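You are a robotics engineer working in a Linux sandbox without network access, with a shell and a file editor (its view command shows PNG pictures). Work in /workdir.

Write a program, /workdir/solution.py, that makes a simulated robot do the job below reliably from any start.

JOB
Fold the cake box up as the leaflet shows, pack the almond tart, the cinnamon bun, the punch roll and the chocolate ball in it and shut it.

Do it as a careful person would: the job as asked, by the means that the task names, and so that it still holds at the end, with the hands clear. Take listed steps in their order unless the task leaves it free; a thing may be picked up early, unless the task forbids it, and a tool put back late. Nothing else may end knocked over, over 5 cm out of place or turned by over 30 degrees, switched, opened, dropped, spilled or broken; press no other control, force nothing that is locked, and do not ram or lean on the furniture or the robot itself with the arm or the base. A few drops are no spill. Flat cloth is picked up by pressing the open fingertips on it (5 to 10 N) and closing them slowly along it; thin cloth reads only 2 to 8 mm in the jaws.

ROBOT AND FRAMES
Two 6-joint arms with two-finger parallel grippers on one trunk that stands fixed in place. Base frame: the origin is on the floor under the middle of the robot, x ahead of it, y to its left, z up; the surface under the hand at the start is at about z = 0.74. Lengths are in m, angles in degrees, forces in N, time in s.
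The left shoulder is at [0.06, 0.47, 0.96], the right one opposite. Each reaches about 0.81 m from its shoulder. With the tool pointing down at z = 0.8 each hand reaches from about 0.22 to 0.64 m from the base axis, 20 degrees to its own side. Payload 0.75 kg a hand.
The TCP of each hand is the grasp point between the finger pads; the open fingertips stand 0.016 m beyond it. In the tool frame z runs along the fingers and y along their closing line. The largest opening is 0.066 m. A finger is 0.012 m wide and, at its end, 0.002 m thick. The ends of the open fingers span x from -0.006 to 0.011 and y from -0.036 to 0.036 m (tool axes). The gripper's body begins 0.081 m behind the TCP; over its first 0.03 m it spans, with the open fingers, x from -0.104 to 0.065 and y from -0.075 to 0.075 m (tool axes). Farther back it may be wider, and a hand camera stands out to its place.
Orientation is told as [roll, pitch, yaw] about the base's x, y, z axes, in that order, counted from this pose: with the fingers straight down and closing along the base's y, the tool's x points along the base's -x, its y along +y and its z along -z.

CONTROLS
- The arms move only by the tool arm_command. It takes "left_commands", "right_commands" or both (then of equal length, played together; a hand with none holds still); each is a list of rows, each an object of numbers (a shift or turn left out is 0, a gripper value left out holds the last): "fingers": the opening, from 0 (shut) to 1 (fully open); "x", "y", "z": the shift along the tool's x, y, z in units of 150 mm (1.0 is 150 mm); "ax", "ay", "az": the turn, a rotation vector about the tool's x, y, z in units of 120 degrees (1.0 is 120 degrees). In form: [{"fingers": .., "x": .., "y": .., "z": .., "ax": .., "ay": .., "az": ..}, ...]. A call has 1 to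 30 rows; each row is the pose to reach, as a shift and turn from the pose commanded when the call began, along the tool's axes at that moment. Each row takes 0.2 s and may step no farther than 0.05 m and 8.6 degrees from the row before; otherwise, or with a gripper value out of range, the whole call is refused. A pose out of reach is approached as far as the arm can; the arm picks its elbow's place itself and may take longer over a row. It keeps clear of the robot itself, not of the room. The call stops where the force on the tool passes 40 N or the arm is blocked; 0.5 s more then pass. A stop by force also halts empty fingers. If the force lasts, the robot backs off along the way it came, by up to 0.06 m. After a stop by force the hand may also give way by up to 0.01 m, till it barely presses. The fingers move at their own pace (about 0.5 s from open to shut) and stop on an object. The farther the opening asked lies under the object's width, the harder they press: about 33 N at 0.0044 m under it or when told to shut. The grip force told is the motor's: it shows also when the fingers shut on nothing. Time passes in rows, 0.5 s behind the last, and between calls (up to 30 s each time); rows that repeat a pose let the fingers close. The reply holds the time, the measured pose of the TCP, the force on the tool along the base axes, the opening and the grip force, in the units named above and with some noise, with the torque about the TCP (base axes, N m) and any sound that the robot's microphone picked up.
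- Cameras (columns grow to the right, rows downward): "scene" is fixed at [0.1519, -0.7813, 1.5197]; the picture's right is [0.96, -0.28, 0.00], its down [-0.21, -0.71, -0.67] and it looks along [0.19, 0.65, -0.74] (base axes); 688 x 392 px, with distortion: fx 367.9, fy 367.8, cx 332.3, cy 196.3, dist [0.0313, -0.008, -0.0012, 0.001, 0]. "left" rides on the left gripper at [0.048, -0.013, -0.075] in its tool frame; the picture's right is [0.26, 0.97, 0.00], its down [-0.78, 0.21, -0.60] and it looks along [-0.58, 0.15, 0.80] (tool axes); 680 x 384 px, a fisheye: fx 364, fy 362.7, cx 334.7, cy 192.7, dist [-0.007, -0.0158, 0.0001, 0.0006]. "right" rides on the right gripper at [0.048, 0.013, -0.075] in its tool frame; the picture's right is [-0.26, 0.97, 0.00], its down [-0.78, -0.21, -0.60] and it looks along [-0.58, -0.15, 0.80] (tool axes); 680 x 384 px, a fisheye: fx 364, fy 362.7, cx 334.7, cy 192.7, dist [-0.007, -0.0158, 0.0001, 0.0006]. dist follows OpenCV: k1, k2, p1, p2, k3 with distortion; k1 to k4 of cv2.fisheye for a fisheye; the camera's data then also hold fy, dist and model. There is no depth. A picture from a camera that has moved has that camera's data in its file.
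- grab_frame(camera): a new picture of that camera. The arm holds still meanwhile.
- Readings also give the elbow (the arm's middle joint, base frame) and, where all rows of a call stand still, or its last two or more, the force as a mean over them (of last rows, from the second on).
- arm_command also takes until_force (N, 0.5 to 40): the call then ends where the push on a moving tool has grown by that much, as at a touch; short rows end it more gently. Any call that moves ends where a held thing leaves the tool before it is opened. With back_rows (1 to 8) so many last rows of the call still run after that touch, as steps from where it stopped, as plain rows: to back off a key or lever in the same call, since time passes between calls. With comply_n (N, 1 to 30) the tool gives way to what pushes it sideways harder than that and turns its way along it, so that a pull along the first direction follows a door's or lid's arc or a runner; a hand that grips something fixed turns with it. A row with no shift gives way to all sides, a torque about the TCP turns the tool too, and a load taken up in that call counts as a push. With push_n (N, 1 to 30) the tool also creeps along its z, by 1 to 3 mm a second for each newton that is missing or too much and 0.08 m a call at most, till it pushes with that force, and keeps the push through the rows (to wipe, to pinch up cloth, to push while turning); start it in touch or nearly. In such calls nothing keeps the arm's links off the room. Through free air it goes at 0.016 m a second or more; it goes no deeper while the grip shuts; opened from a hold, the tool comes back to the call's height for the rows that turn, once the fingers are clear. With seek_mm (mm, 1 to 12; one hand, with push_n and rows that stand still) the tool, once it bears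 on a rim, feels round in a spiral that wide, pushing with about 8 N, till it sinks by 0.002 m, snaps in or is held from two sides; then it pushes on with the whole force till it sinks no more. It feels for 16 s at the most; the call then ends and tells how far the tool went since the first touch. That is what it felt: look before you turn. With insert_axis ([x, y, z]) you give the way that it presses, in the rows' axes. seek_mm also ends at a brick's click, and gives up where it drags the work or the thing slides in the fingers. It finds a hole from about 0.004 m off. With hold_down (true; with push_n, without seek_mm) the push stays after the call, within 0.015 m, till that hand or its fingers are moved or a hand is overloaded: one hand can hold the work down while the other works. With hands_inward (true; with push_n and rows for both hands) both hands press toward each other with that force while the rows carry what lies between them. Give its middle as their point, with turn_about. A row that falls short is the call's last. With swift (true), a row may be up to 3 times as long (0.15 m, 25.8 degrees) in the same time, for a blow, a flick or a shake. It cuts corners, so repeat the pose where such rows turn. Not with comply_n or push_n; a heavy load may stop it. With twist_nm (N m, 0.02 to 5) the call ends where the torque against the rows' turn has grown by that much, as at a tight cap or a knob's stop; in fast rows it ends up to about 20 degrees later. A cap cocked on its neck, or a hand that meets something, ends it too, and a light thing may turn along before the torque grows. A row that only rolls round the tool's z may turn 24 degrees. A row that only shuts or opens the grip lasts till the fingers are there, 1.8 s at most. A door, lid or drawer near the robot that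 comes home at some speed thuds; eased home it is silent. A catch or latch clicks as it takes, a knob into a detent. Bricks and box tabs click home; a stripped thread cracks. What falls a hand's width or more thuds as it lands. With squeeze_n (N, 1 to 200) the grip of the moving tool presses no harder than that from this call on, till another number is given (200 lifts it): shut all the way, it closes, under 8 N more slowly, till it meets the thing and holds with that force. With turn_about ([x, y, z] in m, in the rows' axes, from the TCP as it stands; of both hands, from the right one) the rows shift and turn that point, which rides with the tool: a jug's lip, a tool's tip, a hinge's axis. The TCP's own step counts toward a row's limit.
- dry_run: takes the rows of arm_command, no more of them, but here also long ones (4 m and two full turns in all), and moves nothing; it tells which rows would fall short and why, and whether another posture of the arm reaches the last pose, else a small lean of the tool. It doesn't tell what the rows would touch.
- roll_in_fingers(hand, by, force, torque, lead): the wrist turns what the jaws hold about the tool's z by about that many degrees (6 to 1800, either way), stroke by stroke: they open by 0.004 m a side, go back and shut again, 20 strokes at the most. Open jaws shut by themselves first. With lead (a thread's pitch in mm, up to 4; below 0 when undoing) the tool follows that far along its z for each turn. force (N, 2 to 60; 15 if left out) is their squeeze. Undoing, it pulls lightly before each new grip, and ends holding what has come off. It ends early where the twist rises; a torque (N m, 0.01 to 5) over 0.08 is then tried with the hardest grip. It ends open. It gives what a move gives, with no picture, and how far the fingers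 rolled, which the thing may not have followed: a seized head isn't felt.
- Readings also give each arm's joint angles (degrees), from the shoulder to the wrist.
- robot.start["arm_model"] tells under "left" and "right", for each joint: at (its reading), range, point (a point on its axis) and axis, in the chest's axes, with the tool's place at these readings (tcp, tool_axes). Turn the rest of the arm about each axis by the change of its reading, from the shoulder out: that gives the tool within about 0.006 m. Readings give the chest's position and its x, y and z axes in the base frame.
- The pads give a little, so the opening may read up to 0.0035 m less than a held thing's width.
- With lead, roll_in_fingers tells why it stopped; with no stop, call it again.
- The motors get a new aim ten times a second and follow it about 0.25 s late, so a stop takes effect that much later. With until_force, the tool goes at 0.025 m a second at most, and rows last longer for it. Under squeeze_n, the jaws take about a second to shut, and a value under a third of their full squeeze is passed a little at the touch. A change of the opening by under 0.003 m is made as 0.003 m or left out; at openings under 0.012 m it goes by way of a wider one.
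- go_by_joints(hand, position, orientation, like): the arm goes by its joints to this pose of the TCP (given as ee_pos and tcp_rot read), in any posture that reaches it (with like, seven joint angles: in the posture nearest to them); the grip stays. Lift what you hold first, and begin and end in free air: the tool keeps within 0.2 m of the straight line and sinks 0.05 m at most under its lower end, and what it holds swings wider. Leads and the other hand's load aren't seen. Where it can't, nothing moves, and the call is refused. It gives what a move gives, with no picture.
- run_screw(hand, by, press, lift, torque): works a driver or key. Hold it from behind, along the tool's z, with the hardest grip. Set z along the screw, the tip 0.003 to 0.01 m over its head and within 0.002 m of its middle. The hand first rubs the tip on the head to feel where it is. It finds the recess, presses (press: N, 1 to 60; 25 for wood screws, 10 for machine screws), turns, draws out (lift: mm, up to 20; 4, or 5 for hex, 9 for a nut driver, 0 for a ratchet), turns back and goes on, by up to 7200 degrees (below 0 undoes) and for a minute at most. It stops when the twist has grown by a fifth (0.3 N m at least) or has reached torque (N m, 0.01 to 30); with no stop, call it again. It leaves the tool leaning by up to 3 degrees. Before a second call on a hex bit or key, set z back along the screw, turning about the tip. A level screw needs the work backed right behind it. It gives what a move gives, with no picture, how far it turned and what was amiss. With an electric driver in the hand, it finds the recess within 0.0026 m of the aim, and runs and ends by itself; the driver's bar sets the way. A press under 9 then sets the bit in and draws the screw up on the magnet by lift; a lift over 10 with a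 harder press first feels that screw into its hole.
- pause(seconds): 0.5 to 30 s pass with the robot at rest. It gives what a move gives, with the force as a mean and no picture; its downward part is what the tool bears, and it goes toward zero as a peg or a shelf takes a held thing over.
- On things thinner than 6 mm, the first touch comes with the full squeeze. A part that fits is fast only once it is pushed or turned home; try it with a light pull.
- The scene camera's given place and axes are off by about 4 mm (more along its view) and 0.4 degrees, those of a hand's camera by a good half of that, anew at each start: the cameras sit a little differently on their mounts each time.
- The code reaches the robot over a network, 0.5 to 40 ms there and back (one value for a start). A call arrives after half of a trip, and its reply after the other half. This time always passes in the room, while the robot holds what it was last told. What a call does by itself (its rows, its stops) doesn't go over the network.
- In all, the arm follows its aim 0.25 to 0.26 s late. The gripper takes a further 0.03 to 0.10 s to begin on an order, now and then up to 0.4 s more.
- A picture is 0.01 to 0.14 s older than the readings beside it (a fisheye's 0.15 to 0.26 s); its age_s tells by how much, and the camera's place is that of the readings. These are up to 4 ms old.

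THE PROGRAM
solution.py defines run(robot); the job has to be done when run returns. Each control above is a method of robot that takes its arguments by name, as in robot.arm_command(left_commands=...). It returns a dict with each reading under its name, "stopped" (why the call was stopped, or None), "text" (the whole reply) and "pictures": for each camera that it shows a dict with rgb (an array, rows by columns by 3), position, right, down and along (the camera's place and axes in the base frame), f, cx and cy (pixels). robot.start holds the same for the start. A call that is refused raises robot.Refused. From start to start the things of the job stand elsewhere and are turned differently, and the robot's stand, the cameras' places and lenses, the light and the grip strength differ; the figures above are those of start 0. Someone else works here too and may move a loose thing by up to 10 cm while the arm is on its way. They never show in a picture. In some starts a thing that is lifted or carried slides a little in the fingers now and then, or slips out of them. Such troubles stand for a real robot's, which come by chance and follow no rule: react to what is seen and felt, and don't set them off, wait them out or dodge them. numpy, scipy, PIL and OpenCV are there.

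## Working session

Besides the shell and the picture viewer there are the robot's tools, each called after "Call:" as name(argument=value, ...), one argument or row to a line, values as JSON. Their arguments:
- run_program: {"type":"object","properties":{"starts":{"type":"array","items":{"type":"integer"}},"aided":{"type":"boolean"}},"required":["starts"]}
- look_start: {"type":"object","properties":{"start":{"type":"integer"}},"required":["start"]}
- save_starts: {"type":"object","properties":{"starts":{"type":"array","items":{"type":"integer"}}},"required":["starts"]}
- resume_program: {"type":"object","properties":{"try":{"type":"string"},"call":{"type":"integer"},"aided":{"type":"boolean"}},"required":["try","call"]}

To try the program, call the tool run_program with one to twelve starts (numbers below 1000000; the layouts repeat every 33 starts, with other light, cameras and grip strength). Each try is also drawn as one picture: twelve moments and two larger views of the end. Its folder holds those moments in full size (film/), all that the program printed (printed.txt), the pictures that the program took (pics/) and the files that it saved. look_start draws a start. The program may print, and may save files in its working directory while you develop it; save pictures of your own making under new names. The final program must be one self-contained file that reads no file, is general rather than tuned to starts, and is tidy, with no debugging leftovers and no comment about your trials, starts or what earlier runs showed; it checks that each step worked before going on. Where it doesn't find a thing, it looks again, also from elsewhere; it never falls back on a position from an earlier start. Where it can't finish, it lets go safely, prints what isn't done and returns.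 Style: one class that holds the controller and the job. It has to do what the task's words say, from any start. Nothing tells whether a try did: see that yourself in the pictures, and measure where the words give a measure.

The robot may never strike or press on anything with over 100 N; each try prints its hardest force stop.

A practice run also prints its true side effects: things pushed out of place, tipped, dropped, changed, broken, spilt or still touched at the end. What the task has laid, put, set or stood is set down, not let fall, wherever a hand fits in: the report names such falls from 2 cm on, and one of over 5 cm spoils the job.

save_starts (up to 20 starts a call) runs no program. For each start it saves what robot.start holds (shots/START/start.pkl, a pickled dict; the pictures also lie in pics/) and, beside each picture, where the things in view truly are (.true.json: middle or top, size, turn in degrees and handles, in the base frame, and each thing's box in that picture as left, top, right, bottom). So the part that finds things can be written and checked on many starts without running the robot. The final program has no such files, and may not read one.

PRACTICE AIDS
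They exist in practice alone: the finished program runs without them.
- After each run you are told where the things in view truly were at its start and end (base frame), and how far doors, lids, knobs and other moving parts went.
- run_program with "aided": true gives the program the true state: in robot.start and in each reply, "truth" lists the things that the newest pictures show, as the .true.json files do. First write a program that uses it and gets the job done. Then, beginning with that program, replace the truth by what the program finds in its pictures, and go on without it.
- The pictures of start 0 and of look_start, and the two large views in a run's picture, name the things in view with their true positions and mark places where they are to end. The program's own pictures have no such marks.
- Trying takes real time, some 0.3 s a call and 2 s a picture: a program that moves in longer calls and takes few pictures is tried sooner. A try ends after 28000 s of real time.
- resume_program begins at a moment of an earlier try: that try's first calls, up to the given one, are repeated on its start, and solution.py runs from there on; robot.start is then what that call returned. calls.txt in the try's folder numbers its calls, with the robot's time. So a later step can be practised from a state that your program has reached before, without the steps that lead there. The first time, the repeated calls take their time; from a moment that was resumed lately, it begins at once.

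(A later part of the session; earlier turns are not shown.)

```bash
cd /workdir && sed -n 1,420p job.py
```

```text
from core import *

# For each flap that is lifted off the table: the creases it turns by, its width, and where along it to work.
FLAPS = {'side+': (['side+'], 52.1, 0), 'side-': (['side-'], 52.1, 0), 'inner': (['top', 'inner'], 53.0, 0),
         'wing+': (['wing+'], 44.0, -15), 'wing-': (['wing-'], 44.0, 15), 'flap': (['flap'], 45.4, 0)}
DEPTH = 15.0  # of a pinch over a panel's edge
# For each pastry: length, width, height, its place in the box and the squeeze (N) that holds it without a dent.
PASTRIES = {'almond tart': (59, 44, 24, (33, -33), 2), 'cinnamon bun': (54, 53, 26, (-29, 29), 2),
            'punch roll': (68, 25, 25, (37, 37), 1), 'chocolate ball': (39, 38, 32, (-38, -38), 2.5)}
LOCKED = dict.fromkeys(('front', 'top', 'inner', 'ear+', 'ear-', 'side+', 'side-'), 89.5)
# How the back wall, the lid and its flap may stand while the box is being shut.
LID_DOWN = [(88, 92, 88), (87, 84, 92), (87, 64, 57), (87, 62, 38)]
LID_UP = [(70, 50, 45), (55, 55, 45), (45, 40, 45), (35, 15, 45), (20, 0, 45)]
# How the work is laid out on a table that stands square to the robot, and on one that stands at an angle:
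# the stations (x, y, yaw) where the arms reach each part of the box, the line (normal, distance) beyond which
# the pastries wait, and how far the right hand slants aside so that its wrist is never stretched straight.
SQUARE = {'sides': (388, -200, 180), 'ears': (360, -200, 180), 'front': (340, -135, 180), 'heels': (390, -130, 180),
          'lid': (390, -130, 180), 'far wing': (408, -55, 160), 'back': (340, -135, 180), 'packing': (360, 10, 180),
          'waiting': ((0, 1), 175), 'slant': 0}
OBLIQUE = {'sides': (385, -117, 135), 'ears': (340, -172, 135), 'front': (363, -49, 137), 'heels': (404, -8, 145),
           'lid': (484, -28, 137), 'far wing': (462, 0, 142), 'back': (400, 11, 153), 'packing': (400, 11, 153),
           'waiting': ((0.707, 0.707), 475), 'slant': 22}
# Views of the blank that calibrate a hand: where along it to look, the tool's yaw and tilt, and its height.
CALIBRATION = {'right': ((60, 0, (0, 10), 200), (-60, -50, (15, 0), 130), (-60, 50, (-15, -10), 110),
                         (40, 100, (0, -20), 150), (120, -95, (0, 0), 120), (0, 0, (10, 25), 120)),
               'left': ((-100, -60, (0, 0), 200), (-140, 0, (-20, 0), 130), (-150, -130, (-10, -15), 120),
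                        (-150, 50, (-25, 10), 140), (-160, -90, (0, 15), 110), (-130, -20, (-35, -10), 120))}


def family(name):
    """A panel and all that hang on it."""
    return [name] + [m for n in NAMES if PANELS[n][0] == name for m in family(n)]


def settled(angle):
    """Where a crease springs back to from a fold by this angle."""
    return max(0.0, 0.57 * (angle - 11))


def front_states(*states):
    """The creases' angles for each pair of the front wall's angle and the inner wall's fold."""
    return [{'front': front, 'top': fold / 2, 'inner': fold / 2} for front, fold in states]


def easiest(choices):
    """The rest of the first (stretch, ...) that leaves the arm room to spare, or else of the one that leaves most."""
    needed, *rest = min(choices, key=lambda choice: max(choice[0], 590))
    if needed == np.inf:
        raise Trouble('a place is out of reach')
    return rest


def arc(start, end, step):
    return np.linspace(start, end, int(abs(end - start) / step) + 2)[1:]


class Job(Core):
    # ---- the box's frame

    def at(self, point):
        R, t = panel_frames(self.x)['floor']
        return t - EZ + R @ np.array(point, float)

    def along(self, direction):
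        return turn(EZ, self.x[BOX + 2]) @ np.array(direction, float)

    def angle(self, *creases):
        return sum(self.x[CREASE[name]] for name in creases)

    def grip(self, hand):
        return self.reading[hand + '_gripper_force']

    # ---- looking at the box

    def locate(self, shot, shift=5.0, yaw=2.0, guesses=({},), doubt=4.0):
        """Finds the box in a picture, starting from each guess of some creases' angles."""
        find_edges = self.box_edges(shot)
        self.loosen(shift, yaw)
        x, P, fits = self.x, self.P, []
        for guess in guesses:
            self.x, self.P = x.copy(), P.copy()
            for name, angle in guess.items():
                self.expect(name, angle, doubt)
            prior = self.P.copy()
            free = [BOX, BOX + 1, BOX + 2] + [CREASE[name] for name in guess]
            if len(guesses) > 1:
                self.fit(shot, find_edges, 5, free)
            fits.append((self.merit, self.x, prior))
        self.scores = [float(f[0]) for f in fits]  # DEV
        _, best, self.P = max(fits, key=lambda fit: fit[0])
        self.x = np.r_[x[:BOX], best[BOX:SHOT], x[SHOT:]]
        share = self.fit(shot, find_edges)
        self.seen(shot, share, guesses[0])  # DEV
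        if share < 0.7:
            self.x, self.P = x, P
        return share >= 0.7

    def overlook(self, hand, target, R, height):
        """Takes the hand to where its camera has a place in view, leaning it as far as is needed to reach there."""
        shoulder = SHOULDER[hand]
        for lean in range(0, 50, 3):
            axes = turn(unit(np.cross(target - shoulder, EZ)), lean) @ R
            p = np.r_[target[:2], TABLE] + axes @ [0.3, 0, -1] * height / -axes[2, 2]
            p[0] = max(p[0], 240)
            if stretch(hand, p, axes) < 580:
                with suppress(Stopped):
                    if abs(self.joints_for(hand, p, axes)[5]) < 170:
                        self.hover(hand, p, axes, height)
                        return True
                break
        return False

    def vantages(self, hand, target, R, height=170):
        """Takes the hand to one place after another from which its camera sees the target."""
        for higher, spin in ((0, 0), (0, 90), (0, -90), (50, 40), (50, -40), (0, 180), (30, 135), (30, -135)):
            if self.overlook(hand, target, turn(EZ, spin) @ R, height + higher):
                yield

    def seek(self, shot, reach, spin, guesses=({},), doubt=4.0):
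        """Finds the box in a picture even if it lies far from where it is thought to be."""
        x = self.x.copy()
        spots = [self.spot_box(shot, reach, x[BOX + 2] + np.arange(-spin, spin + 1, 3), guess) for guess in guesses]
        self.x[BOX:BOX + 3], share = max(spots, key=lambda spot: spot[1])
        self.log('seek', share, self.x[BOX:BOX + 3])  # DEV
        if share > 0.15 and self.locate(shot, 10, 3, guesses, doubt):
            return True
        self.x = x
        return False

    def inspect(self, target, R, shift=5.0, yaw=2.0, guesses=({},), doubt=4.0, hand='right', height=170):
        """Finds the box in a picture of a place on it, or failing that from elsewhere; returns the picture."""
        for k, _ in enumerate(self.vantages(hand, target, R, height)):
            shot = self.photo(hand)
            if self.locate(shot, shift * (1 + k), yaw * (1 + k), guesses, doubt) or k and self.seek(shot, 130, 42, guesses, doubt):
                return shot
        raise Trouble('the box is not found')

    def find_blank(self):
        """Finds the flat blank with the scene camera, or failing that with the right hand's."""
        self.x[BOX:BOX + 3] = 420, -80, 180
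        for attempt, camera in enumerate(('scene', 'scene', 'right', 'right', 'right')):
            if attempt == 1:
                self.park('left')
                self.park('right')
            if camera == 'right':
                self.overlook(camera, np.array([400, 200 * attempt - 800, TABLE]), DOWN, 300)
            if self.seek(self.photo(camera), 360, 180):
                return
        raise Trouble('the blank is not found')

    def calibrate(self, hand):
        """Learns where a hand and its camera truly are from pictures of its fingers and the blank."""
        shots = []
        for spot, yaw, tilt, height in CALIBRATION[hand] * 2:
            if len(shots) < 5 and self.overlook(hand, self.at([0, spot, 0]), turn([*tilt, 0]) @ turn(EZ, yaw) @ DOWN, height):
                shot = self.photo(hand)
                if len(shots) < 2:
                    self.fit_fingers(shot)
                if self.locate(shot, 0, 0) or self.seek(shot, 130, 42):
                    shots.append(shot)
        if len(shots) < 4:
            raise Trouble(f'the {hand} camera does not see the blank')

    # ---- simple moves

    def leaned(self, hand, p, R):
        """The pose, with the tool leaning toward the shoulder as far as is needed to reach it."""
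        shoulder = SHOULDER[hand]
        for lean in range(0, 50, 3):
            axes = turn(unit(np.cross(p - shoulder, EZ)), lean) @ R
            if stretch(hand, p, axes) < 588:
                return p, axes
        raise Trouble('a place is out of reach')

    def hover(self, hand, p, R, height=110.0, opening=66):
        """Rises clear of the box and goes over a place."""
        p0, R0 = self.tool(hand, self.goal[hand])
        if p0[2] < TABLE + 105 or self.gap[hand] != opening:
            above = self.leaned(hand, np.r_[p0[:2], max(p0[2], TABLE + 110)], R0)
            self.move(hand, [(*above, None), (*above, opening)], speed=40)
        q = self.joints_for(hand, *self.leaned(hand, np.r_[p[:2], TABLE + height], R))
        if abs(q - self.goal[hand]).max() > 0.5:
            self.jump(hand, q)

    def park(self, hand):
        """Takes a hand out of the other one's way."""
        q = solve(hand, np.array([300, -400 * SIDE[hand], TABLE + 310]), DOWN)
        p0, R0 = self.tool(hand, self.goal[hand])
        if p0[2] < TABLE + 150:
            self.move(hand, [(*self.leaned(hand, np.r_[p0[:2], TABLE + 160], R0), None)])
        if abs(q - self.goal[hand]).max() > 0.5:
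            self.jump(hand, q)

    @staticmethod
    def upright(hand, p, across):
        """Axes of a tool that points down and closes along a direction, with the wrist turned least."""
        across = across * (1 if np.cross(p - SHOULDER[hand], across)[2] > 0 else -1)
        return np.c_[np.cross(across, -EZ), across, -EZ]

    def stands_at(self, station):
        off = self.layout[station] - self.x[BOX:BOX + 3]
        return np.linalg.norm(off[:2]) < 10 and abs(wrap(off[2])) < 4

    def drag(self, place):
        """Slides the flat blank to (x, y) with the right hand's open fingertips pressed on its floor."""
        hand = 'right'
        self.survey()
        for _ in range(5):
            way = np.r_[place - self.x[BOX:BOX + 2], 0]
            if np.linalg.norm(way) < 14:
                return
            R = self.upright(hand, self.at([0, 0, 30]), self.along(EY))
            p = self.at([0, 0, 3.4]) - R @ TIP
            self.hover(hand, p, R)
            with suppress(Stopped):
                self.move(hand, [(p + 22 * EZ, R, 66), (p + 5 * EZ, R, 66)])
                self.move(hand, [(p, R, 66)], speed=3, press=16, wait=1)
                start = self.tool(hand)[0]
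                self.move(hand, [(p + way + 4 * unit(way), R, 66)], speed=10, press=16, wait=1)
                self.x[BOX:BOX + 2] += (self.tool(hand)[0] - start)[:2]
                self.note('dragged')  # DEV
            p, R = self.tool(hand)
            self.move(hand, [(p + 6 * EZ, R, 66)], speed=4)
            self.survey(shift=8, yaw=3)
        raise Trouble('the blank does not slide to its place')

    # ---- folding flaps that lie flat

    def crease(self, name):
        """The point on the table under a flap's crease where it is worked, and the way out over the flap."""
        creases, _, offset = FLAPS[name]
        parent, _, axis, _ = PANELS[creases[0]]
        R, t = panel_frames(self.x)[parent]
        point = np.mean([PANELS[c][1] for c in creases], 0) + offset * np.array(axis)
        return np.r_[(t + R @ [*point, 0])[:2], TABLE], unit(np.cross(EZ, R @ [*axis, 0]))

    def straddle(self, hand, origin, out, outer=False, slant=0.0):
        """Poses with the fingers closing along `out`: the inner (or outer) fingertip at (u, z), rolled inward."""
        R0 = self.upright(hand, origin + 600 * turn(out, slant) @ EZ, out)
        side = np.sign(R0[:, 1] @ out) * (1 if outer else -1)

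        def pose(u, z, roll, span, opening=None, aside=slant):
            rolled = turn(np.cross(out, EZ), roll) @ turn(out, aside) @ R0
            tip = origin + u * out + z * EZ
            return tip - rolled @ (TIP + [0, side * span / 2, 0]), rolled, span if opening is None else opening
        return pose

    def stance(self, name):
        """Poses with one fingertip `inset` behind a flap's crease and the other beyond the flap."""
        # A slanted hand works off the middle and rolls less far, so that it still clears the ears and the sides.
        (origin, out), slant = self.crease(name), 0.6 * self.layout['slant'] * (name == 'inner')
        pose = self.straddle('right', origin + 1.5 * slant * np.cross(EZ, out), out, slant=slant)
        return lambda inset, z, roll, *jaws: pose(-inset, z + 3.4, min(roll, 45 - slant / 4), *jaws)

    def softness(self, hand):
        """How far a newton lifts the tool."""
        q = self.goal[hand]
        return chain(hand, q + servo_error(hand, q, 1)[0] - servo_error(hand, q)[0])[0][2] - chain(hand, q)[0][2]

    def bear_down(self, hand, pose, force):
        """Comes down onto a pose and presses there until the arm reads this force."""
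        self.move(hand, [pose], speed=3, press=0.8 * force, wait=1)
        for _ in range(3):
            missing = force - self.reading[hand + '_contact_force'][2]
            if abs(missing) < 2.5:
                break
            self.move(hand, [pose], press=min(self.press[hand] + 1.2 * missing, 55), steady=True, wait=1)

    def push(self, hand, pose, force, tolerance=1.5):
        """Goes to a pose against a springy load of about this force, pressing more or less until it is there."""
        self.move(hand, [pose], speed=6, spin=4, jaws=4, press=force, wait=1)
        for _ in range(3):
            high = self.tool(hand)[0][2] - pose[0][2]
            if abs(high) < tolerance or self.press[hand] > force + 12:
                return
            self.move(hand, [pose], press=self.press[hand] + np.clip(high / self.softness(hand), -5, 5), steady=True, wait=1)

    def set_tips(self, pose, inset, span, force, drop):
        """Sets the inner fingertip on the card and the outer one `drop` lower; returns the roll for that."""
        asked = 0.7 * drop
        roll = -np.degrees(asked / span)
        self.move('right', [pose(inset, 25, roll, span), pose(inset, 4, roll, span)])
        self.trim('right')
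        self.bear_down('right', pose(inset, 0, roll, span), force)
        for _ in range(3):
            tilt = self.tool('right')[1][2, 1] * np.sign(pose(inset, 0, -10, span)[1][2, 1])
            missing = drop - tilt * self.opening('right')
            if missing < 0.25 or asked > drop + 0.6:
                break
            asked += missing + 0.1
            roll = -np.degrees(asked / span)
            self.pressed(pose(inset, 0, roll, span), force, wait=1)
        return roll

    def pressed(self, pose, force=None, **options):
        """Moves the right hand on while it presses, easing or adding to the press toward a force."""
        missing = 0 if force is None else np.clip(force - self.reading['right_contact_force'][2], -14, 3)
        self.move('right', [pose], press=self.press['right'] + missing, steady=True, **options)

    def take_off(self, hand, opening):
        """Eases the press, opens the fingers about the lower one and draws them away along their length."""
        for _ in range(3):
            p, R = self.tool(hand)
            eased = [(p, R, None)] if self.press[hand] > 5 else []
            p = p + 3 * EZ + R[:, 1] * np.clip(R[2, 1] / 0.4, -1, 1) * max(opening - self.opening(hand), 0) / 2
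            with suppress(Stopped):
                away = self.leaned(hand, p + 25 * EZ - 50 * R[:, 2], R)
                return self.move(hand, [*eased, (p, R, opening), (p, R, opening), (*away, opening)])
        raise Trouble('a hand is stuck')

    def straighten(self, hand):
        """Opens the fingers and turns the hand upright, both about the lower fingertip, and then lifts it."""
        for _ in range(3):
            p, R = self.tool(hand)
            low = -np.clip(R[2, 1] / 0.15, -1, 1)
            tip = p + R @ (TIP + [0, low * self.opening(hand) / 2, 0]) + 4 * EZ
            upright = turn(0.8 * np.degrees(np.cross(R[:, 2], -EZ))) @ R
            poses = [(tip + rise * EZ - axes @ (TIP + [0, low * 33, 0]), axes, 66)
                     for rise, axes in ((0, R), (0, R), (3, upright), (60, upright))]
            with suppress(Stopped):
                return self.move(hand, poses[:3] + [(*self.leaned(hand, *poses[3][:2]), 66)])
        raise Trouble('a hand is stuck')

    def follow_tips(self, name):
        """Takes the crease to lie just beyond the inner fingertip, which drags the blank a little."""
        p, R = self.tool('right')
        crease, out = self.crease(name)
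        tip = min((p + R @ (TIP + [0, s * self.opening('right') / 2, 0]) - crease) @ out for s in (1, -1))
        self.x[BOX:BOX + 2] += np.clip(tip + 6, -8, 8) * out[:2]

    def roll_up(self, pose, inset, squeeze):
        """Rolls the hand about its inner fingertip and back, so that the outer one lifts the edge that it bears on.

        The hand draws inward as it rolls, which makes the table's friction help to hold the card.
        """
        shut = self.opening('right') - 12
        for roll in (14, 26, 36, 45):
            self.pressed(pose(inset + roll / 6, 0, roll, self.opening('right') - 1, shut), 23, spin=4, squeeze_n=squeeze)
            self.note('rolled', name=self.doing)  # DEV
        self.pressed(pose(inset + 7, 0, 44, self.opening('right') + 5), 12)
        self.pressed(pose(inset + 6, 0, 40, 66), jaws=7, squeeze_n=200)
        self.pressed(pose(inset + 5, 0, 12, 66), 10)

    def prise(self, name, attempt):
        """Lifts a flat flap: its edge is squeezed toward a fingertip behind the crease, and the hand rolls."""
        width, inset = FLAPS[name][1], 7.5
        self.hover('right', *self.stance(name)(inset, 0, 0, 55)[:2], 70)
        self.locate(self.photo('right'), 1, 0.3)
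        pose = self.stance(name)
        roll = self.set_tips(pose, inset, width + inset + 4, 26, (1.6, 2.0, 1.2)[attempt % 3])
        self.note('down', name=name)  # DEV
        span, squeeze = width + inset - 1.5, width + inset - 3.5
        for _ in range(3):
            self.pressed(pose(inset, 0, roll, span, squeeze), wait=1)
            self.note('squeeze', name=name)  # DEV
            if self.grip('right') > 6:
                break
            squeeze -= 3.1
        self.roll_up(pose, inset, 8)

    def lever(self, name):
        """Folds a flap whose edge stands off the table: closes on it as far as it gives way, then rolls."""
        creases, width, _ = FLAPS[name]
        pose, inset, angle = self.stance(name), 5 + 4 * len(creases), self.angle(*creases)
        self.hover('right', *pose(inset, 0, 0, 55)[:2])
        span = width * np.cos(np.radians(angle)) + inset
        self.set_tips(pose, inset, min(66, span + 6), 24, 0)
        self.note('down', name=name)  # DEV
        span += 1
        while span > 0.66 * width + inset and self.grip('right') < 5:
            span -= 3.2
            self.pressed(pose(inset, 0, 0, span + 0.5, span), wait=1)
            self.note('closed', name=name)  # DEV
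        if self.grip('right') >= 5:
            return self.roll_up(pose, inset, 5.5)
        self.pressed(pose(inset, 0, 0, inset + 3), jaws=3.5, wait=1)
        self.note('slid', name=name)  # DEV
        # The lid's flap is folded no farther than it has to be, since its spring holds the lid shut.
        for roll, force in ((14, 22), (27, 20), (3, 19)) if name == 'flap' else ((22, 22), (45, 19), (3, 19)):
            self.pressed(pose(inset, 0, roll, inset + 3 - roll / 15), force)
            self.note('rolled', name=name)  # DEV
        self.pressed(pose(inset, 0, 0, 45), jaws=10)

    def lift_flap(self, name):
        creases, width, _ = FLAPS[name]
        self.doing = name  # DEV
        angles, failed = [self.angle(*creases)], 0
        for attempt in range(10):
            guesses = [{crease: angle / len(creases) for crease in creases} for angle in angles]
            self.inspect(*self.stance(name)(7, 0, 0, 55)[:2], guesses=guesses, doubt=6 / len(creases))
            angle, angles = self.angle(*creases), range(0, 73, 12)
            if angle > min(52, 62 - 2 * attempt):
                return
            with suppress(Stopped):
                if angle < 9:
                    failed += 1
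                    self.prise(name, failed - 1)
                else:
                    self.lever(name)
            self.follow_tips(name)
            self.straighten('right')
        raise Trouble(f'the {name} does not come up')

    # ---- folding flaps that stand

    def held(self, hand, name, spot, toward, end, offset=0.0, signs=(1, -1)):
        """How far an arm has to stretch to pinch a panel at a spot, with its fingers along `toward`, and its poses.

        Their share runs from 0, the box as it is, to 1, with the entries of the state that `end` gives as (from, to).
        """
        x, z = self.x.copy(), np.r_[toward, 0.0]

        def grasp(sign):
            def pose(share, back=0.0, opening=0.0, lift=0.0, lag=0.0):
                for i, (first, last) in end.items():
                    x[i] = first + share * (last - first)
                R, t = panel_frames(x)[name]
                # With lag the hand turns back about the outer fingertip, and opens to leave the edge room.
                axes = R @ turn([*PANELS[name][2], 0], -lag) @ np.c_[np.cross(sign * EZ, z), sign * EZ, z]
                gap = lag and 3 + 34 * np.sin(np.radians(lag))
```

```bash
cd /workdir && sed -n 335,432p core.py
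```

```text
            spread = P + self.P * 0.3 ** k
            pixels, normal, search = find_edges(x)
            if len(normal) < 8:
                self.merit = -np.inf
                return 0.0
            here = pixels(x)
            J = np.zeros((len(here), SIZE))
            for i in free or self.free(shot):
                J[:, i] = ((pixels(x + 0.01 * np.eye(SIZE)[i]) - here) * normal).sum(1) / 0.01
            sigma = np.sqrt(np.einsum('ij,jk,ik->i', J, spread, J))
            offset, found, expected = search(here, np.clip(2.5 * sigma + 2.5, 3, 45))
            step = np.zeros(SIZE)
            for scale in (1, 0.5, 0.25, 0.25):
                noise = np.hypot(0.7, scale * sigma)
                weight = found / (1 + ((offset - J @ step) / noise) ** 2) / (4 * noise ** 2)
                P = np.linalg.inv(information + J.T @ (J * weight[:, None]))
                step = P @ (J.T @ (weight * offset) - information @ (x - self.x))
            x = x + step
        self.x, self.P = x, (P + P.T) / 2
        self.debug = here, normal, offset, found  # DEV
        agrees = found & (abs(offset - J @ step) < 1.5)
        self.merit = expected @ np.where(agrees, 2, -2)
        return float(expected @ agrees / max(expected.sum(), 20))

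    def free(self, shot):
        own = range(SCENE, BOX) if shot['name'] == 'scene' else \
            [*range(ARM[shot['name']], ARM[shot['name']] + 15), *range(SHOT, SIZE)]
        return [*own, *(i for i in range(BOX, SHOT) if self.P[i, i] > 0.001)]

    @staticmethod
    def profiles(image, pixels, normal, reach=48, outside=0.0):
        steps = np.arange(-reach, reach + 0.1, 0.5)
        at = pixels[:, None] + normal[:, None] * steps[:, None]
        return steps, map_coordinates(image, [at[..., 1], at[..., 0]], order=1, cval=outside)

    @staticmethod
    def best_step(steps, score, width, least):
        """The strongest peak of each row of scores within the width, preferring near ones."""
        peak = (score[:, 1:-1] >= score[:, :-2]) & (score[:, 1:-1] > score[:, 2:]) & (score[:, :-2] > 0) & (score[:, 2:] > 0)
        near = np.clip(1 - 0.5 * (steps[1:-1] / width[:, None]) ** 2, 0, 1) * (abs(steps[1:-1]) <= width[:, None])
        rated = np.where(peak & (score[:, 1:-1] > least), np.minimum(score[:, 1:-1], 6 * least) * near + 0.01 * score[:, 1:-1] * (near > 0), 0)
        k, i = rated.argmax(1) + 1, np.arange(len(score))
        a, b, c = score[i, k - 1], score[i, k], score[i, k + 1]
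        return steps[k] + np.clip(0.25 * (a - c) / np.minimum(a - 2 * b + c, -1e-9), -0.5, 0.5), rated.max(1) > 0

    def fit_fingers(self, shot):
        hand = shot['name']
        points, along, core = [], [], []
        for s, lines in zip((SIDE[hand], -SIDE[hand]), FINGER_LINES):
            pad = np.array([0, s * shot['opening'] / 2, 0])
            for a, b in lines * [1, s, 1]:
                for t in np.linspace(0, 1, 10 if abs(a[2] - b[2]) else 5):
                    points.append(pad + a + t * (b - a))
                    along.append(unit(b - a))
                    core.append(pad + [4, 0.5 * s, 0])
        points, along, core = np.array(points), np.array(along), np.array(core)
        grey = cv2.GaussianBlur(shot['rgb'].astype(np.float32).mean(2), (0, 0), 0.7)

        def find_edges(x):
            def pixels(state, at=points):
                return project(shot, *self.mount(hand, state), at)
            normal = unit(pixels(x, points + 0.1 * along) - pixels(x)) @ [[0, -1], [1, 0]]
            normal *= -np.sign(((pixels(x, core) - pixels(x)) * normal).sum(1))[:, None]

            def search(here, width):
                steps, values = self.profiles(grey, here, normal)
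                rise = (values[:, 4:] - values[:, :-4]) * (values[:, :-4] < 0.6 * values[:, 4:])
                return *self.best_step(steps[2:-2], rise, width, 20), np.ones(len(here))
            return pixels, normal, search
        return self.fit(shot, find_edges)

    def box_edges(self, shot):
        rgb = cv2.GaussianBlur(shot['rgb'].astype(np.float32), (0, 0), 0.8)
        brown, blue = (0.73 * rgb[..., 0] - rgb[..., 2]) / 120, rgb[..., 2] / 120
        light, bright = np.log(rgb.mean(2) + 8), rgb.max(2)
        dark = cv2.erode((bright < 0.27 * np.percentile(bright, 90)).astype(np.float32), np.ones((3, 3)))
        dark = cv2.dilate(dark, np.ones((7, 7)))
        height, width_ = bright.shape

        def find_edges(x, panels=NAMES):
            frames = panel_frames(x)
            eye, axes = self.camera(shot, x)
            R = np.array([frames[n][0] for n in NAMES])[EDGE_PANEL]
            shift = np.array([frames[n][1] for n in NAMES])[EDGE_PANEL]
            points = np.einsum('nij,nj->ni', R, EDGE_PLACE) + shift
            along, inward = np.einsum('nij,nj->ni', R, EDGE_ALONG), np.einsum('nij,nj->ni', R, EDGE_INWARD)
            ray, distance = unit(points - eye), np.linalg.norm(points - eye, axis=1)
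            across = unit(np.cross(ray, along))
            facing = (across * inward).sum(1)
            across *= np.sign(facing)[:, None]
            # The silhouette is the edge of whichever face of the card lies farther out.
            place = EDGE_PLACE - 0.8 * np.sign((across * R[:, :, 2]).sum(1))[:, None] * EZ
            gap = across * (distance * 1.6 / shot['f'])[:, None]
            depth_in, own = first_hit(frames, eye, points + gap)
            depth_out, behind = first_hit(frames, eye, points - gap)
            far_out = first_hit(frames, eye, points - 2.2 * gap)[1]
            uv = project(shot, eye, axes, points)
            seen = (own == EDGE_PANEL) & (abs(facing) > 0.1) & (uv > 3).all(1) & (uv < [width_ - 4, height - 4]).all(1)
```

```bash
cd /workdir && sed -n 404,760p job.py
```

```text
    # ---- folding flaps that stand

    def held(self, hand, name, spot, toward, end, offset=0.0, signs=(1, -1)):
        """How far an arm has to stretch to pinch a panel at a spot, with its fingers along `toward`, and its poses.

        Their share runs from 0, the box as it is, to 1, with the entries of the state that `end` gives as (from, to).
        """
        x, z = self.x.copy(), np.r_[toward, 0.0]

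        def grasp(sign):
            def pose(share, back=0.0, opening=0.0, lift=0.0, lag=0.0):
                for i, (first, last) in end.items():
                    x[i] = first + share * (last - first)
                R, t = panel_frames(x)[name]
                # With lag the hand turns back about the outer fingertip, and opens to leave the edge room.
                axes = R @ turn([*PANELS[name][2], 0], -lag) @ np.c_[np.cross(sign * EZ, z), sign * EZ, z]
                gap = lag and 3 + 34 * np.sin(np.radians(lag))
                tip = t + R @ (np.r_[spot, -1 if lag else offset] - back * z) + lift * EZ
                return tip - axes @ (TIP - [0, sign * gap / 2, 0]), axes, opening + gap
            return pose

        def twist(pose):
            joints = [self.joints_for(hand, *pose(share)[:2]) for share in np.linspace(0, 1, 8)]
            return np.inf if any(q is None for q in joints) else abs(np.unwrap([q[5] for q in joints], period=360)).max()
        best = min(map(grasp, signs), key=twist)
        return max(stretch(hand, *best(share)[:2]) for share in (0, 0.5, 1)) if twist(best) < 172 else np.inf, best

    def pinch(self, hand, pose, gap):
        self.hover(hand, *pose(0, 60)[:2])
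        self.move(hand, [pose(0, 40, gap), pose(0, 0, gap)])
        self.trim(hand, 1.5, 2)
        self.move(hand, [pose(0)], wait=2, squeeze_n=200)
        self.note('pinched', hand)  # DEV
        if not 0.35 < self.opening(hand) < 9:
            raise Stopped('the fingers have not got the card')

    def bend(self, name, spot, toward, start, most, gap, deepest=None, tilt=0.0):
        """Pinches a standing panel and turns it past upright, so that it springs back to about upright.

        Where the table stops the hand, the outer fingertip alone presses the panel on to `deepest`.
        A tilt presses the box's far edge on the table, which keeps the box from turning along.
        Returns whether the fingers had the panel.
        """
        turned, start = easiest((*self.held('right', name, spot, toward, {CREASE[name]: (first, most)}), first)
                                for first in start + np.arange(0, 19, 6))
        corner, tilted, press, done = self.at([*PANELS[name][1], 0]), turn(self.along(EX), tilt), 0 if tilt else 3, False

        def pose(angle, **options):
            p, R, opening = turned((angle - start) / (most - start), **options)
            return corner + tilted @ (p - corner) + 0.5 * abs(tilt) * EZ, tilted @ R, opening
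        with suppress(Stopped):
            self.pinch('right', turned, gap)
            self.move('right', [pose(angle) for angle in [start, *arc(start, most, 6.2)]], spin=7, press=press)
            self.note('bent')  # DEV
            if deepest:
                lag = deepest - np.interp(deepest, (160, 170), (97, 90))
                slack = [pose(most + 4, lag=12), pose(most + 14, lag=35), pose(deepest - 7, lag=lag - 8)]
                self.move('right', slack[:1], press=12, jaws=3.1)
                self.note('slack')  # DEV
                self.move('right', slack[1:], speed=6, spin=5, press=12, jaws=3.1)
                self.note('lagged')  # DEV
                self.push('right', pose(deepest, lag=lag), 12)
                self.note(f'flat {self.press["right"]:.0f}')  # DEV
                self.move('right', slack[::-1], speed=6, spin=5, press=10, jaws=3.1)
                self.move('right', [pose(most - 3)], press=press, wait=1)
                self.note('again')  # DEV
            rest = settled(deepest or most)
            self.move('right', [*map(pose, arc(most - 3, rest, 6.2)), turned((rest - start) / (most - start))], spin=7, press=press)
            done = True
        self.take_off('right', 24)
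        return done

    def fold_wall(self, name):
        """Folds a side or a wing up from flat, and so far over that it springs back to about upright."""
        most, deepest, least = (141, 173, 87) if name.startswith('wing') else (135, 163, 81)
        _, point, axis, _ = PANELS[name]
        out = np.array([-axis[1], axis[0]])
        spot = point + FLAPS[name][2] * np.array(axis) + (FLAPS[name][1] - DEPTH) * out
        self.lift_flap(name)
        for attempt in range(4):
            self.bend(name, spot, -out, max(self.angle(name), 77), most, 44, deepest + 2 * attempt)
            guesses = [{name: angle, **dict.fromkeys(family(name)[1:], ears)} for angle, ears in ((86, -25), (81, -8), (70, 0))]
            self.inspect(*self.stance(name)(45, 0, 0, 0)[:2], guesses=guesses, doubt=8)
            if self.angle(name) > least - attempt:
                return
        raise Trouble(f'the {name} does not stay up')

    def fold_ear(self, name):
        """Turns an ear of a standing side inward."""
        sx, sy = np.sign(PANELS[name][1])
        angles, bent = (-35, -10, max(self.angle(name), 20)), False
        for _ in range(5):
            p = self.at([75 * sx, 90 * sy, 0])
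            R = self.upright('right', p + 100 * EZ, self.along([0.8 * sy, 0.6 * sx, 0]))
            self.inspect(p, R, 8, 4, [{name: angle} for angle in angles], 10)
            if bent and self.angle(name) > 66:
                return
            start = max(self.angle(name), -15)
            bent = self.bend(name, (119.5 * sx, 120 * sy), (-sx, 0), start, 162, 50, tilt=3 * sy)
            angles = (80, 60, 35) if bent else (80, 55, 25, -10, -35)
        raise Trouble(f'the {name} does not stay in')

    def carrying(self, name, station, lean):
        """The stretch, the poses and the hand for taking the box to a station by a wall, leaning along that wall."""
        origin, place = self.x[BOX:BOX + 3], np.array(self.layout[station], float)
        place[2] = origin[2] + wrap(place[2] - origin[2])
        end, (down, aside, _) = {BOX + i: (origin[i], place[i]) for i in range(3)}, turn(EZ, -lean) @ EX
        if name == 'front':
            return *self.held('left', name, (30, -124), (aside, down), end, offset=2.3), 'left'
        s, stands = np.sign(PANELS[name][1][0]), np.clip(self.angle(name), 82, 89)
        return *self.held('right', name, (119 * s, 40), (-s * down, aside), {**end, CREASE[name]: (stands, stands)}), 'right'

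    def carry(self, station):
        """Takes the box to a station by a standing wall that is in easy reach."""
        walls = ('front', 'side+') if self.angle('wing-') > 60 else ('side-', 'side+') if self.angle('side-') > 75 else ('side+',)
        for _ in range(4):
            if self.stands_at(station):
                return
            pose, hand = easiest(self.carrying(name, station, lean) for lean in (0, 10, 20, 30) for name in walls)
            if hand == 'left':
                self.park('right')
            with suppress(Stopped):
                self.pinch(hand, pose, 30)
                self.move(hand, [pose(share, lift=3) for share in np.linspace(0, 1, 4)] + [pose(1)], speed=15, spin=4, wait=1)
                self.x[BOX:BOX + 3] = self.layout[station]
                self.note('carried', hand)  # DEV
            self.take_off(hand, 24)
            self.park('left')
            self.survey()
        raise Trouble('the box does not come to its place')

    def survey(self, middle=70, **options):
        p = self.at([0, middle, 0])
        self.inspect(p, self.upright('right', p + 100 * EZ, self.along(EY)), **options)

    # ---- the front wall

    def hold_floor(self, hand, lean, offset=22):
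        """Presses the box's floor with one hand, which leans to its own side to leave room for the other."""
        s = SIDE[hand]
        R = turn(self.along(EX), -s * lean) @ np.c_[self.along(-s * EY), self.along(-s * EX), -EZ]
        p = self.at([0, offset * s, 5]) - R @ TIP
        self.hover(hand, p, R, 130)
        self.move(hand, [(p + 20 * EZ, R, 66), (p + 5 * EZ, R, 66)])
        self.bear_down(hand, (p, R, 66), 20)

    def raise_front(self):
        """Lifts the front wall by the inner wall, which leaves both of them standing off the table."""
        guesses = ({},)
        for _ in range(5):
            p = self.at([0, -110, 0])
            self.inspect(p, self.upright('left', p + 100 * EZ, self.along(EY)), guesses=guesses, doubt=5, hand='left')
            front, fold = self.angle('front'), self.angle('top', 'inner')
            if front > 22:
                return
            end = {CREASE['front']: (front, 80), CREASE['top']: (fold / 2, 6), CREASE['inner']: (fold / 2, 6)}
            pose, = easiest([self.held('left', 'inner', (20, -176), (0, 1), end)])
            with suppress(Stopped):
                self.pinch('left', pose, 36)
                self.move('left', [pose(share) for share in arc(0, 1, 0.1)], wait=1)
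                self.note('raised', 'left')  # DEV
                self.move('left', [pose(share) for share in arc(1, 0.5, 0.1)])
            self.take_off('left', 30)
            guesses = front_states((36, 42), (20, 42), (2, 50))
        raise Trouble('the front wall does not come up')

    def roll_front(self):
        """One left fingertip rolls the inner wall over the ears and down, while the other backs the front wall."""
        origin, out, x = self.at([30, -87.1, 0]), self.along(-EY), self.x.copy()
        straddle = self.straddle('left', origin, out)

        def pose(front, fold, depth, back=0.0, shut=False):
            x[[CREASE['front'], CREASE['top'], CREASE['inner']]] = front, fold / 2, fold / 2
            R, t = panel_frames(x)['inner']
            tip = t + R @ [0, -143.9 - depth, -1 - back] - origin
            lean = min(48, 180 - front - fold / 2)
            slope, wall = np.radians([lean, front])
            span = ((tip[2] - 1) * np.cos(wall) - tip @ out * np.sin(wall) + 2.5) / np.sin(wall + slope)
            span = max(span, 36) if front < 70 else span
            # Toward the end the hand leans aside, to leave room for the other.
            return straddle(tip @ out, tip[2], -lean, span, 0 if shut else span, -np.interp(fold, (125, 178), (0, 20)))
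        start = self.angle('front'), self.angle('top', 'inner'), 21
        self.hover('left', *pose(*start, 25)[:2], 130)
        self.move('left', [pose(*start, 25)])
        for front, fold, depth in (start, (60, 60, 22), (80, 66, 23), (88, 76, 24), (89, 100, 26), (89, 125, 28), (89, 150, 28),
                                   (89, 165, 23), (90, 178, 17)):
            self.push('left', pose(max(front, start[0]), max(fold, start[1]), depth), 3 if 70 < fold < 160 else 0)
            self.note(f'sleeve {fold:.0f} press {self.press["left"]:.0f}', 'left')  # DEV
        # Tabs that catch on the floor are drawn up over it.
        for depth, force in ((16, 0), (14, -8), (12, -14)):
            self.move('left', [pose(90, 180, depth, shut=True)], wait=2, press=force, squeeze_n=18)
            self.note('shut', 'left')  # DEV
            if 3 < self.opening('left') < 7:
                return self.move('left', [pose(90, 180, depth + 1, shut=True)], wait=1, press=7, squeeze_n=6)
        raise Stopped('the inner wall is not down')

    def lock_front(self, clicks):
        """Presses on the wall's top with the back of a right finger, until the count of clicks is reached."""
        pose = self.straddle('right', self.at([-45, -84, 0]), self.along(-EY))
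        self.take_off('right', 66)
        self.hover('right', *pose(-60, 0, 66, 0)[:2], opening=0)
        self.move('right', [pose(15, 85, 66, 0), pose(15, 67, 66, 0)], speed=15)
        self.trim('right', 1.5, 1)
        with suppress(Stopped):
            for force in (14, 21, 27, 32):
                if self.clicks < clicks:
                    self.bear_down('right', pose(15, 58, 66, 0), force)
                    self.note(f'ridge {self.grip("left")}')  # DEV
        self.move('right', [pose(15, 62, 66, 0), pose(10, 80, 66, 0), pose(-80, 115, 66, 0)])

    def fold_front(self):
        """Stands the front wall up and locks the inner wall, while the right hand holds the box down."""
        stance = (22, 48) if self.layout['slant'] else (35, 22)
        for _ in range(5):
            clicks = self.clicks + 2
            with suppress(Stopped):
                self.hold_floor('right', *stance)
                self.raise_front()
                self.roll_front()
                if self.clicks < clicks:
                    self.lock_front(clicks)
            if self.clicks < clicks and not self.press['right']:
                self.hold_floor('right', *stance)
            self.take_off('left', 66 if self.clicks < clicks else 30)
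            self.note('off', 'left')  # DEV
            self.park('left')
            self.take_off('right', 66)
            self.survey(0, guesses=[LOCKED, *front_states((75, 150), (60, 120), (50, 100), (36, 60), (36, 42))], doubt=5)
            if self.angle('front') > 82 and self.angle('top', 'inner') > 165:
                for name, angle in LOCKED.items():
                    self.expect(name, angle, 0.5)
                return
        raise Trouble('the front wall does not lock')

    def sweep_heel(self, name):
        """One right fingertip sweeps a heel round, until the fingers press it against its side; it springs back square."""
        s = np.sign(PANELS[name][1][0])

        def pose(u, v, span, z=37):
            return self.straddle('right', self.at([83.5 * s, 81 + v, 0]), self.along(s * EX), slant=-15 * s)(u, z, 0, span)
        way = [pose(-12, 27, 37), pose(-25, 15, 37), pose(-29, 0, 36), pose(-27, -14, 30), pose(-18, -25, 20)]
        self.hover('right', *pose(38, 29, 14)[:2], opening=14)
        self.move('right', [pose(38, 29, 14, 60), pose(38, 29, 14)])
        self.move('right', [pose(10, 29, 37), *way], speed=7, jaws=5, wait=1, squeeze_n=12)
        self.note('swept')  # DEV
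        self.move('right', [pose(-1, -28, 0)], speed=3, jaws=5, wait=3)
        self.note('crimped')  # DEV
        if 3 < self.opening('right') < 9:
            self.expect(name, 92, 2)
        self.move('right', way[:1:-1] + [pose(-29, 8, 36), pose(-29, 10, 36, 75)], speed=8, jaws=8, squeeze_n=200)
        self.note('freed')  # DEV

    def fold_heels(self):
        """Turns both heels in, while the left hand holds the box down."""
        heels = ['heel+', 'heel-']
        for _ in range(4):
            with suppress(Stopped):
                self.hold_floor('left', 35)
                for name in heels:
                    self.sweep_heel(name)
            self.take_off('right', 40)
            self.take_off('left', 66)
            self.park('left')
            self.survey()
            heels = [name for name in heels if self.angle(name) < 80]
            if not heels:
                return
        raise Trouble('the heels do not stay in')

    # ---- the lid

    def raise_lid(self):
        """Lifts the lid by a wing until the back wall is upright, and lets it sink back to where it stays.

        Where the arm does not reach that far, the lid trails behind the wall.
        """
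        for _ in range(4):
            with suppress(Stopped):
                self.hold_floor('left', 28)
                self.note('held', 'left')  # DEV
                ends = [{CREASE['back']: (self.angle('back'), 92), CREASE['lid']: (self.angle('lid'), -trail)} for trail in range(0, 41, 5)]
                pose, = easiest(self.held('right', 'wing-', (-109, 232), unit([1, -1]), end, signs=(-1,)) for end in ends)
                self.pinch('right', pose, 30)
                self.move('right', [pose(share) for share in arc(0, 1, 0.07)], wait=1)
                self.note('raised')  # DEV
                self.move('right', [pose(share) for share in arc(1, 0.5, 0.07)], wait=1)
                self.note('lowered')  # DEV
            self.take_off('right', 30)
            self.take_off('left', 66)
            self.park('left')
            self.survey(guesses=[{'back': back, 'lid': lid} for back, lid in ((20, -1), (32, -1), (20, -12), (10, -1), (0, 0))])
            if self.angle('back') > 10:
                return
        raise Trouble('the back wall does not come up')

    def lid_point(self, wall, lid, flap, name, y):
        """Where (Y, Z) in the box's frame the outer face of the lid or its flap lies at these angles."""
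        x = np.zeros(SIZE)
        x[[CREASE['back'], CREASE['lid'], CREASE['flap']]] = wall, lid, flap
        R, t = panel_frames(x)[name]
        return (t + R @ [0, y, -1])[1:] - [0, TABLE]

    def behind_lid(self, wall, lid, reach=21, lean=0, span=66):
        """The right hand's pose with one fingertip behind the lid, `reach` from its end, and the other before it."""
        straddle = self.straddle('right', self.at([0, 0, 0]), self.along(EY), outer=True, slant=-self.layout['slant'])
        if wall + lid >= 90:
            return straddle(*self.lid_point(wall, lid, 0, 'lid', 307 - reach), -lean, span)
        lean = np.clip(0.7 * (70 - wall - lid), 0, 35)
        return straddle(*(self.lid_point(wall, lid, 0, 'lid', 307) - (reach + lean / 4) * turn(EZ, lean)[1::-1, 0]), -lean, span)

    def lower_lid(self):
        """One right fingertip gets under the lid's end, pushes the lid over and hands it to the left."""
        wall, lid = self.angle('back'), self.angle('lid')
        p, R, _ = self.behind_lid(wall, lid)
        p = p + 12 * unit(self.along(EY) - R[:, 2] * (R[:, 2] @ self.along(EY)))
        p[2] = max(p[2], TABLE + 42)
        self.hover('right', p - 90 * R[:, 2], R, p[2] - TABLE + 90)
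        self.move('right', [(p, R, 66)])
        self.note('forked')  # DEV
        self.move('right', [self.behind_lid(angle, lid) for angle in arc(wall, 90, 6)], speed=15, wait=1)
        self.note('upright')  # DEV
        # The other finger passes over the flap's edge before the hand slides back along the lid.
        self.move('right', [self.behind_lid(90, angle, 20, angle) for angle in arc(max(lid, 0), 45, 5)], speed=12, wait=1)
        self.note('over')  # DEV
        self.move('right', [self.behind_lid(90, 45 + 21 * share, 20 + 64 * share, 45, 66 - 50 * share ** 2)
                            for share in arc(0, 1, 0.1)], speed=10, jaws=8, wait=1)
        self.note('66')  # DEV
        self.expect('back', 90, 2)
        self.take_lid(66)
        p, R = self.tool('right')
        self.move('right', [(p + 15 * EZ, R, None)])

    def on_lid(self, lid, reach, lean, span):
        """The left hand's pose with one fingertip on the lid, `reach` from its end, and the other toward the flap."""
        straddle = self.straddle('left', self.at([0, 0, 0]), self.along(EY), outer=True)
        return straddle(*self.lid_point(87, lid, 0, 'lid', 307 - reach), lean, span)

    def take_lid(self, lid):
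        """The left hand comes down on the lid's end, with one fingertip on each side of the flap's crease."""
        p, R, span = self.on_lid(lid - 6, 20, 12, 46)
        self.hover('left', p - 30 * self.along(EY), R, p[2] - TABLE + 40, span)
        self.move('left', [self.on_lid(angle, 20, 12, span) for angle in (lid - 6, *arc(lid - 6, 72, 6))], speed=12, wait=1)
        self.note('taken', 'left')  # DEV

    def front_box(self):
        """One left fingertip stands before the box, so that it cannot slide away from the right hand."""
        pose = self.straddle('left', self.at([0, 0, 0]), self.along(-EY))
        self.hover('left', *pose(160, 0, -55, 16)[:2], opening=16)
        self.move('left', [pose(120, 38, -55, 16), pose(91, 38, -55, 16)], speed=15)
        self.note('fronted', 'left')  # DEV

    def back_box(self):
        """One right fingertip pushes the back wall upright, and the other keeps the lid from rising."""
        pose = self.straddle('right', self.at([0, 0, 0]), self.along(EY), outer=True, slant=-self.layout['slant'])
        behind = 105 + 52 * np.cos(np.radians(self.angle('back')))
        if self.in_box(self.tool('right')[0])[1] > 150:
            self.hover('right', *pose(behind + 60, 0, -65, 64)[:2], 130)
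```

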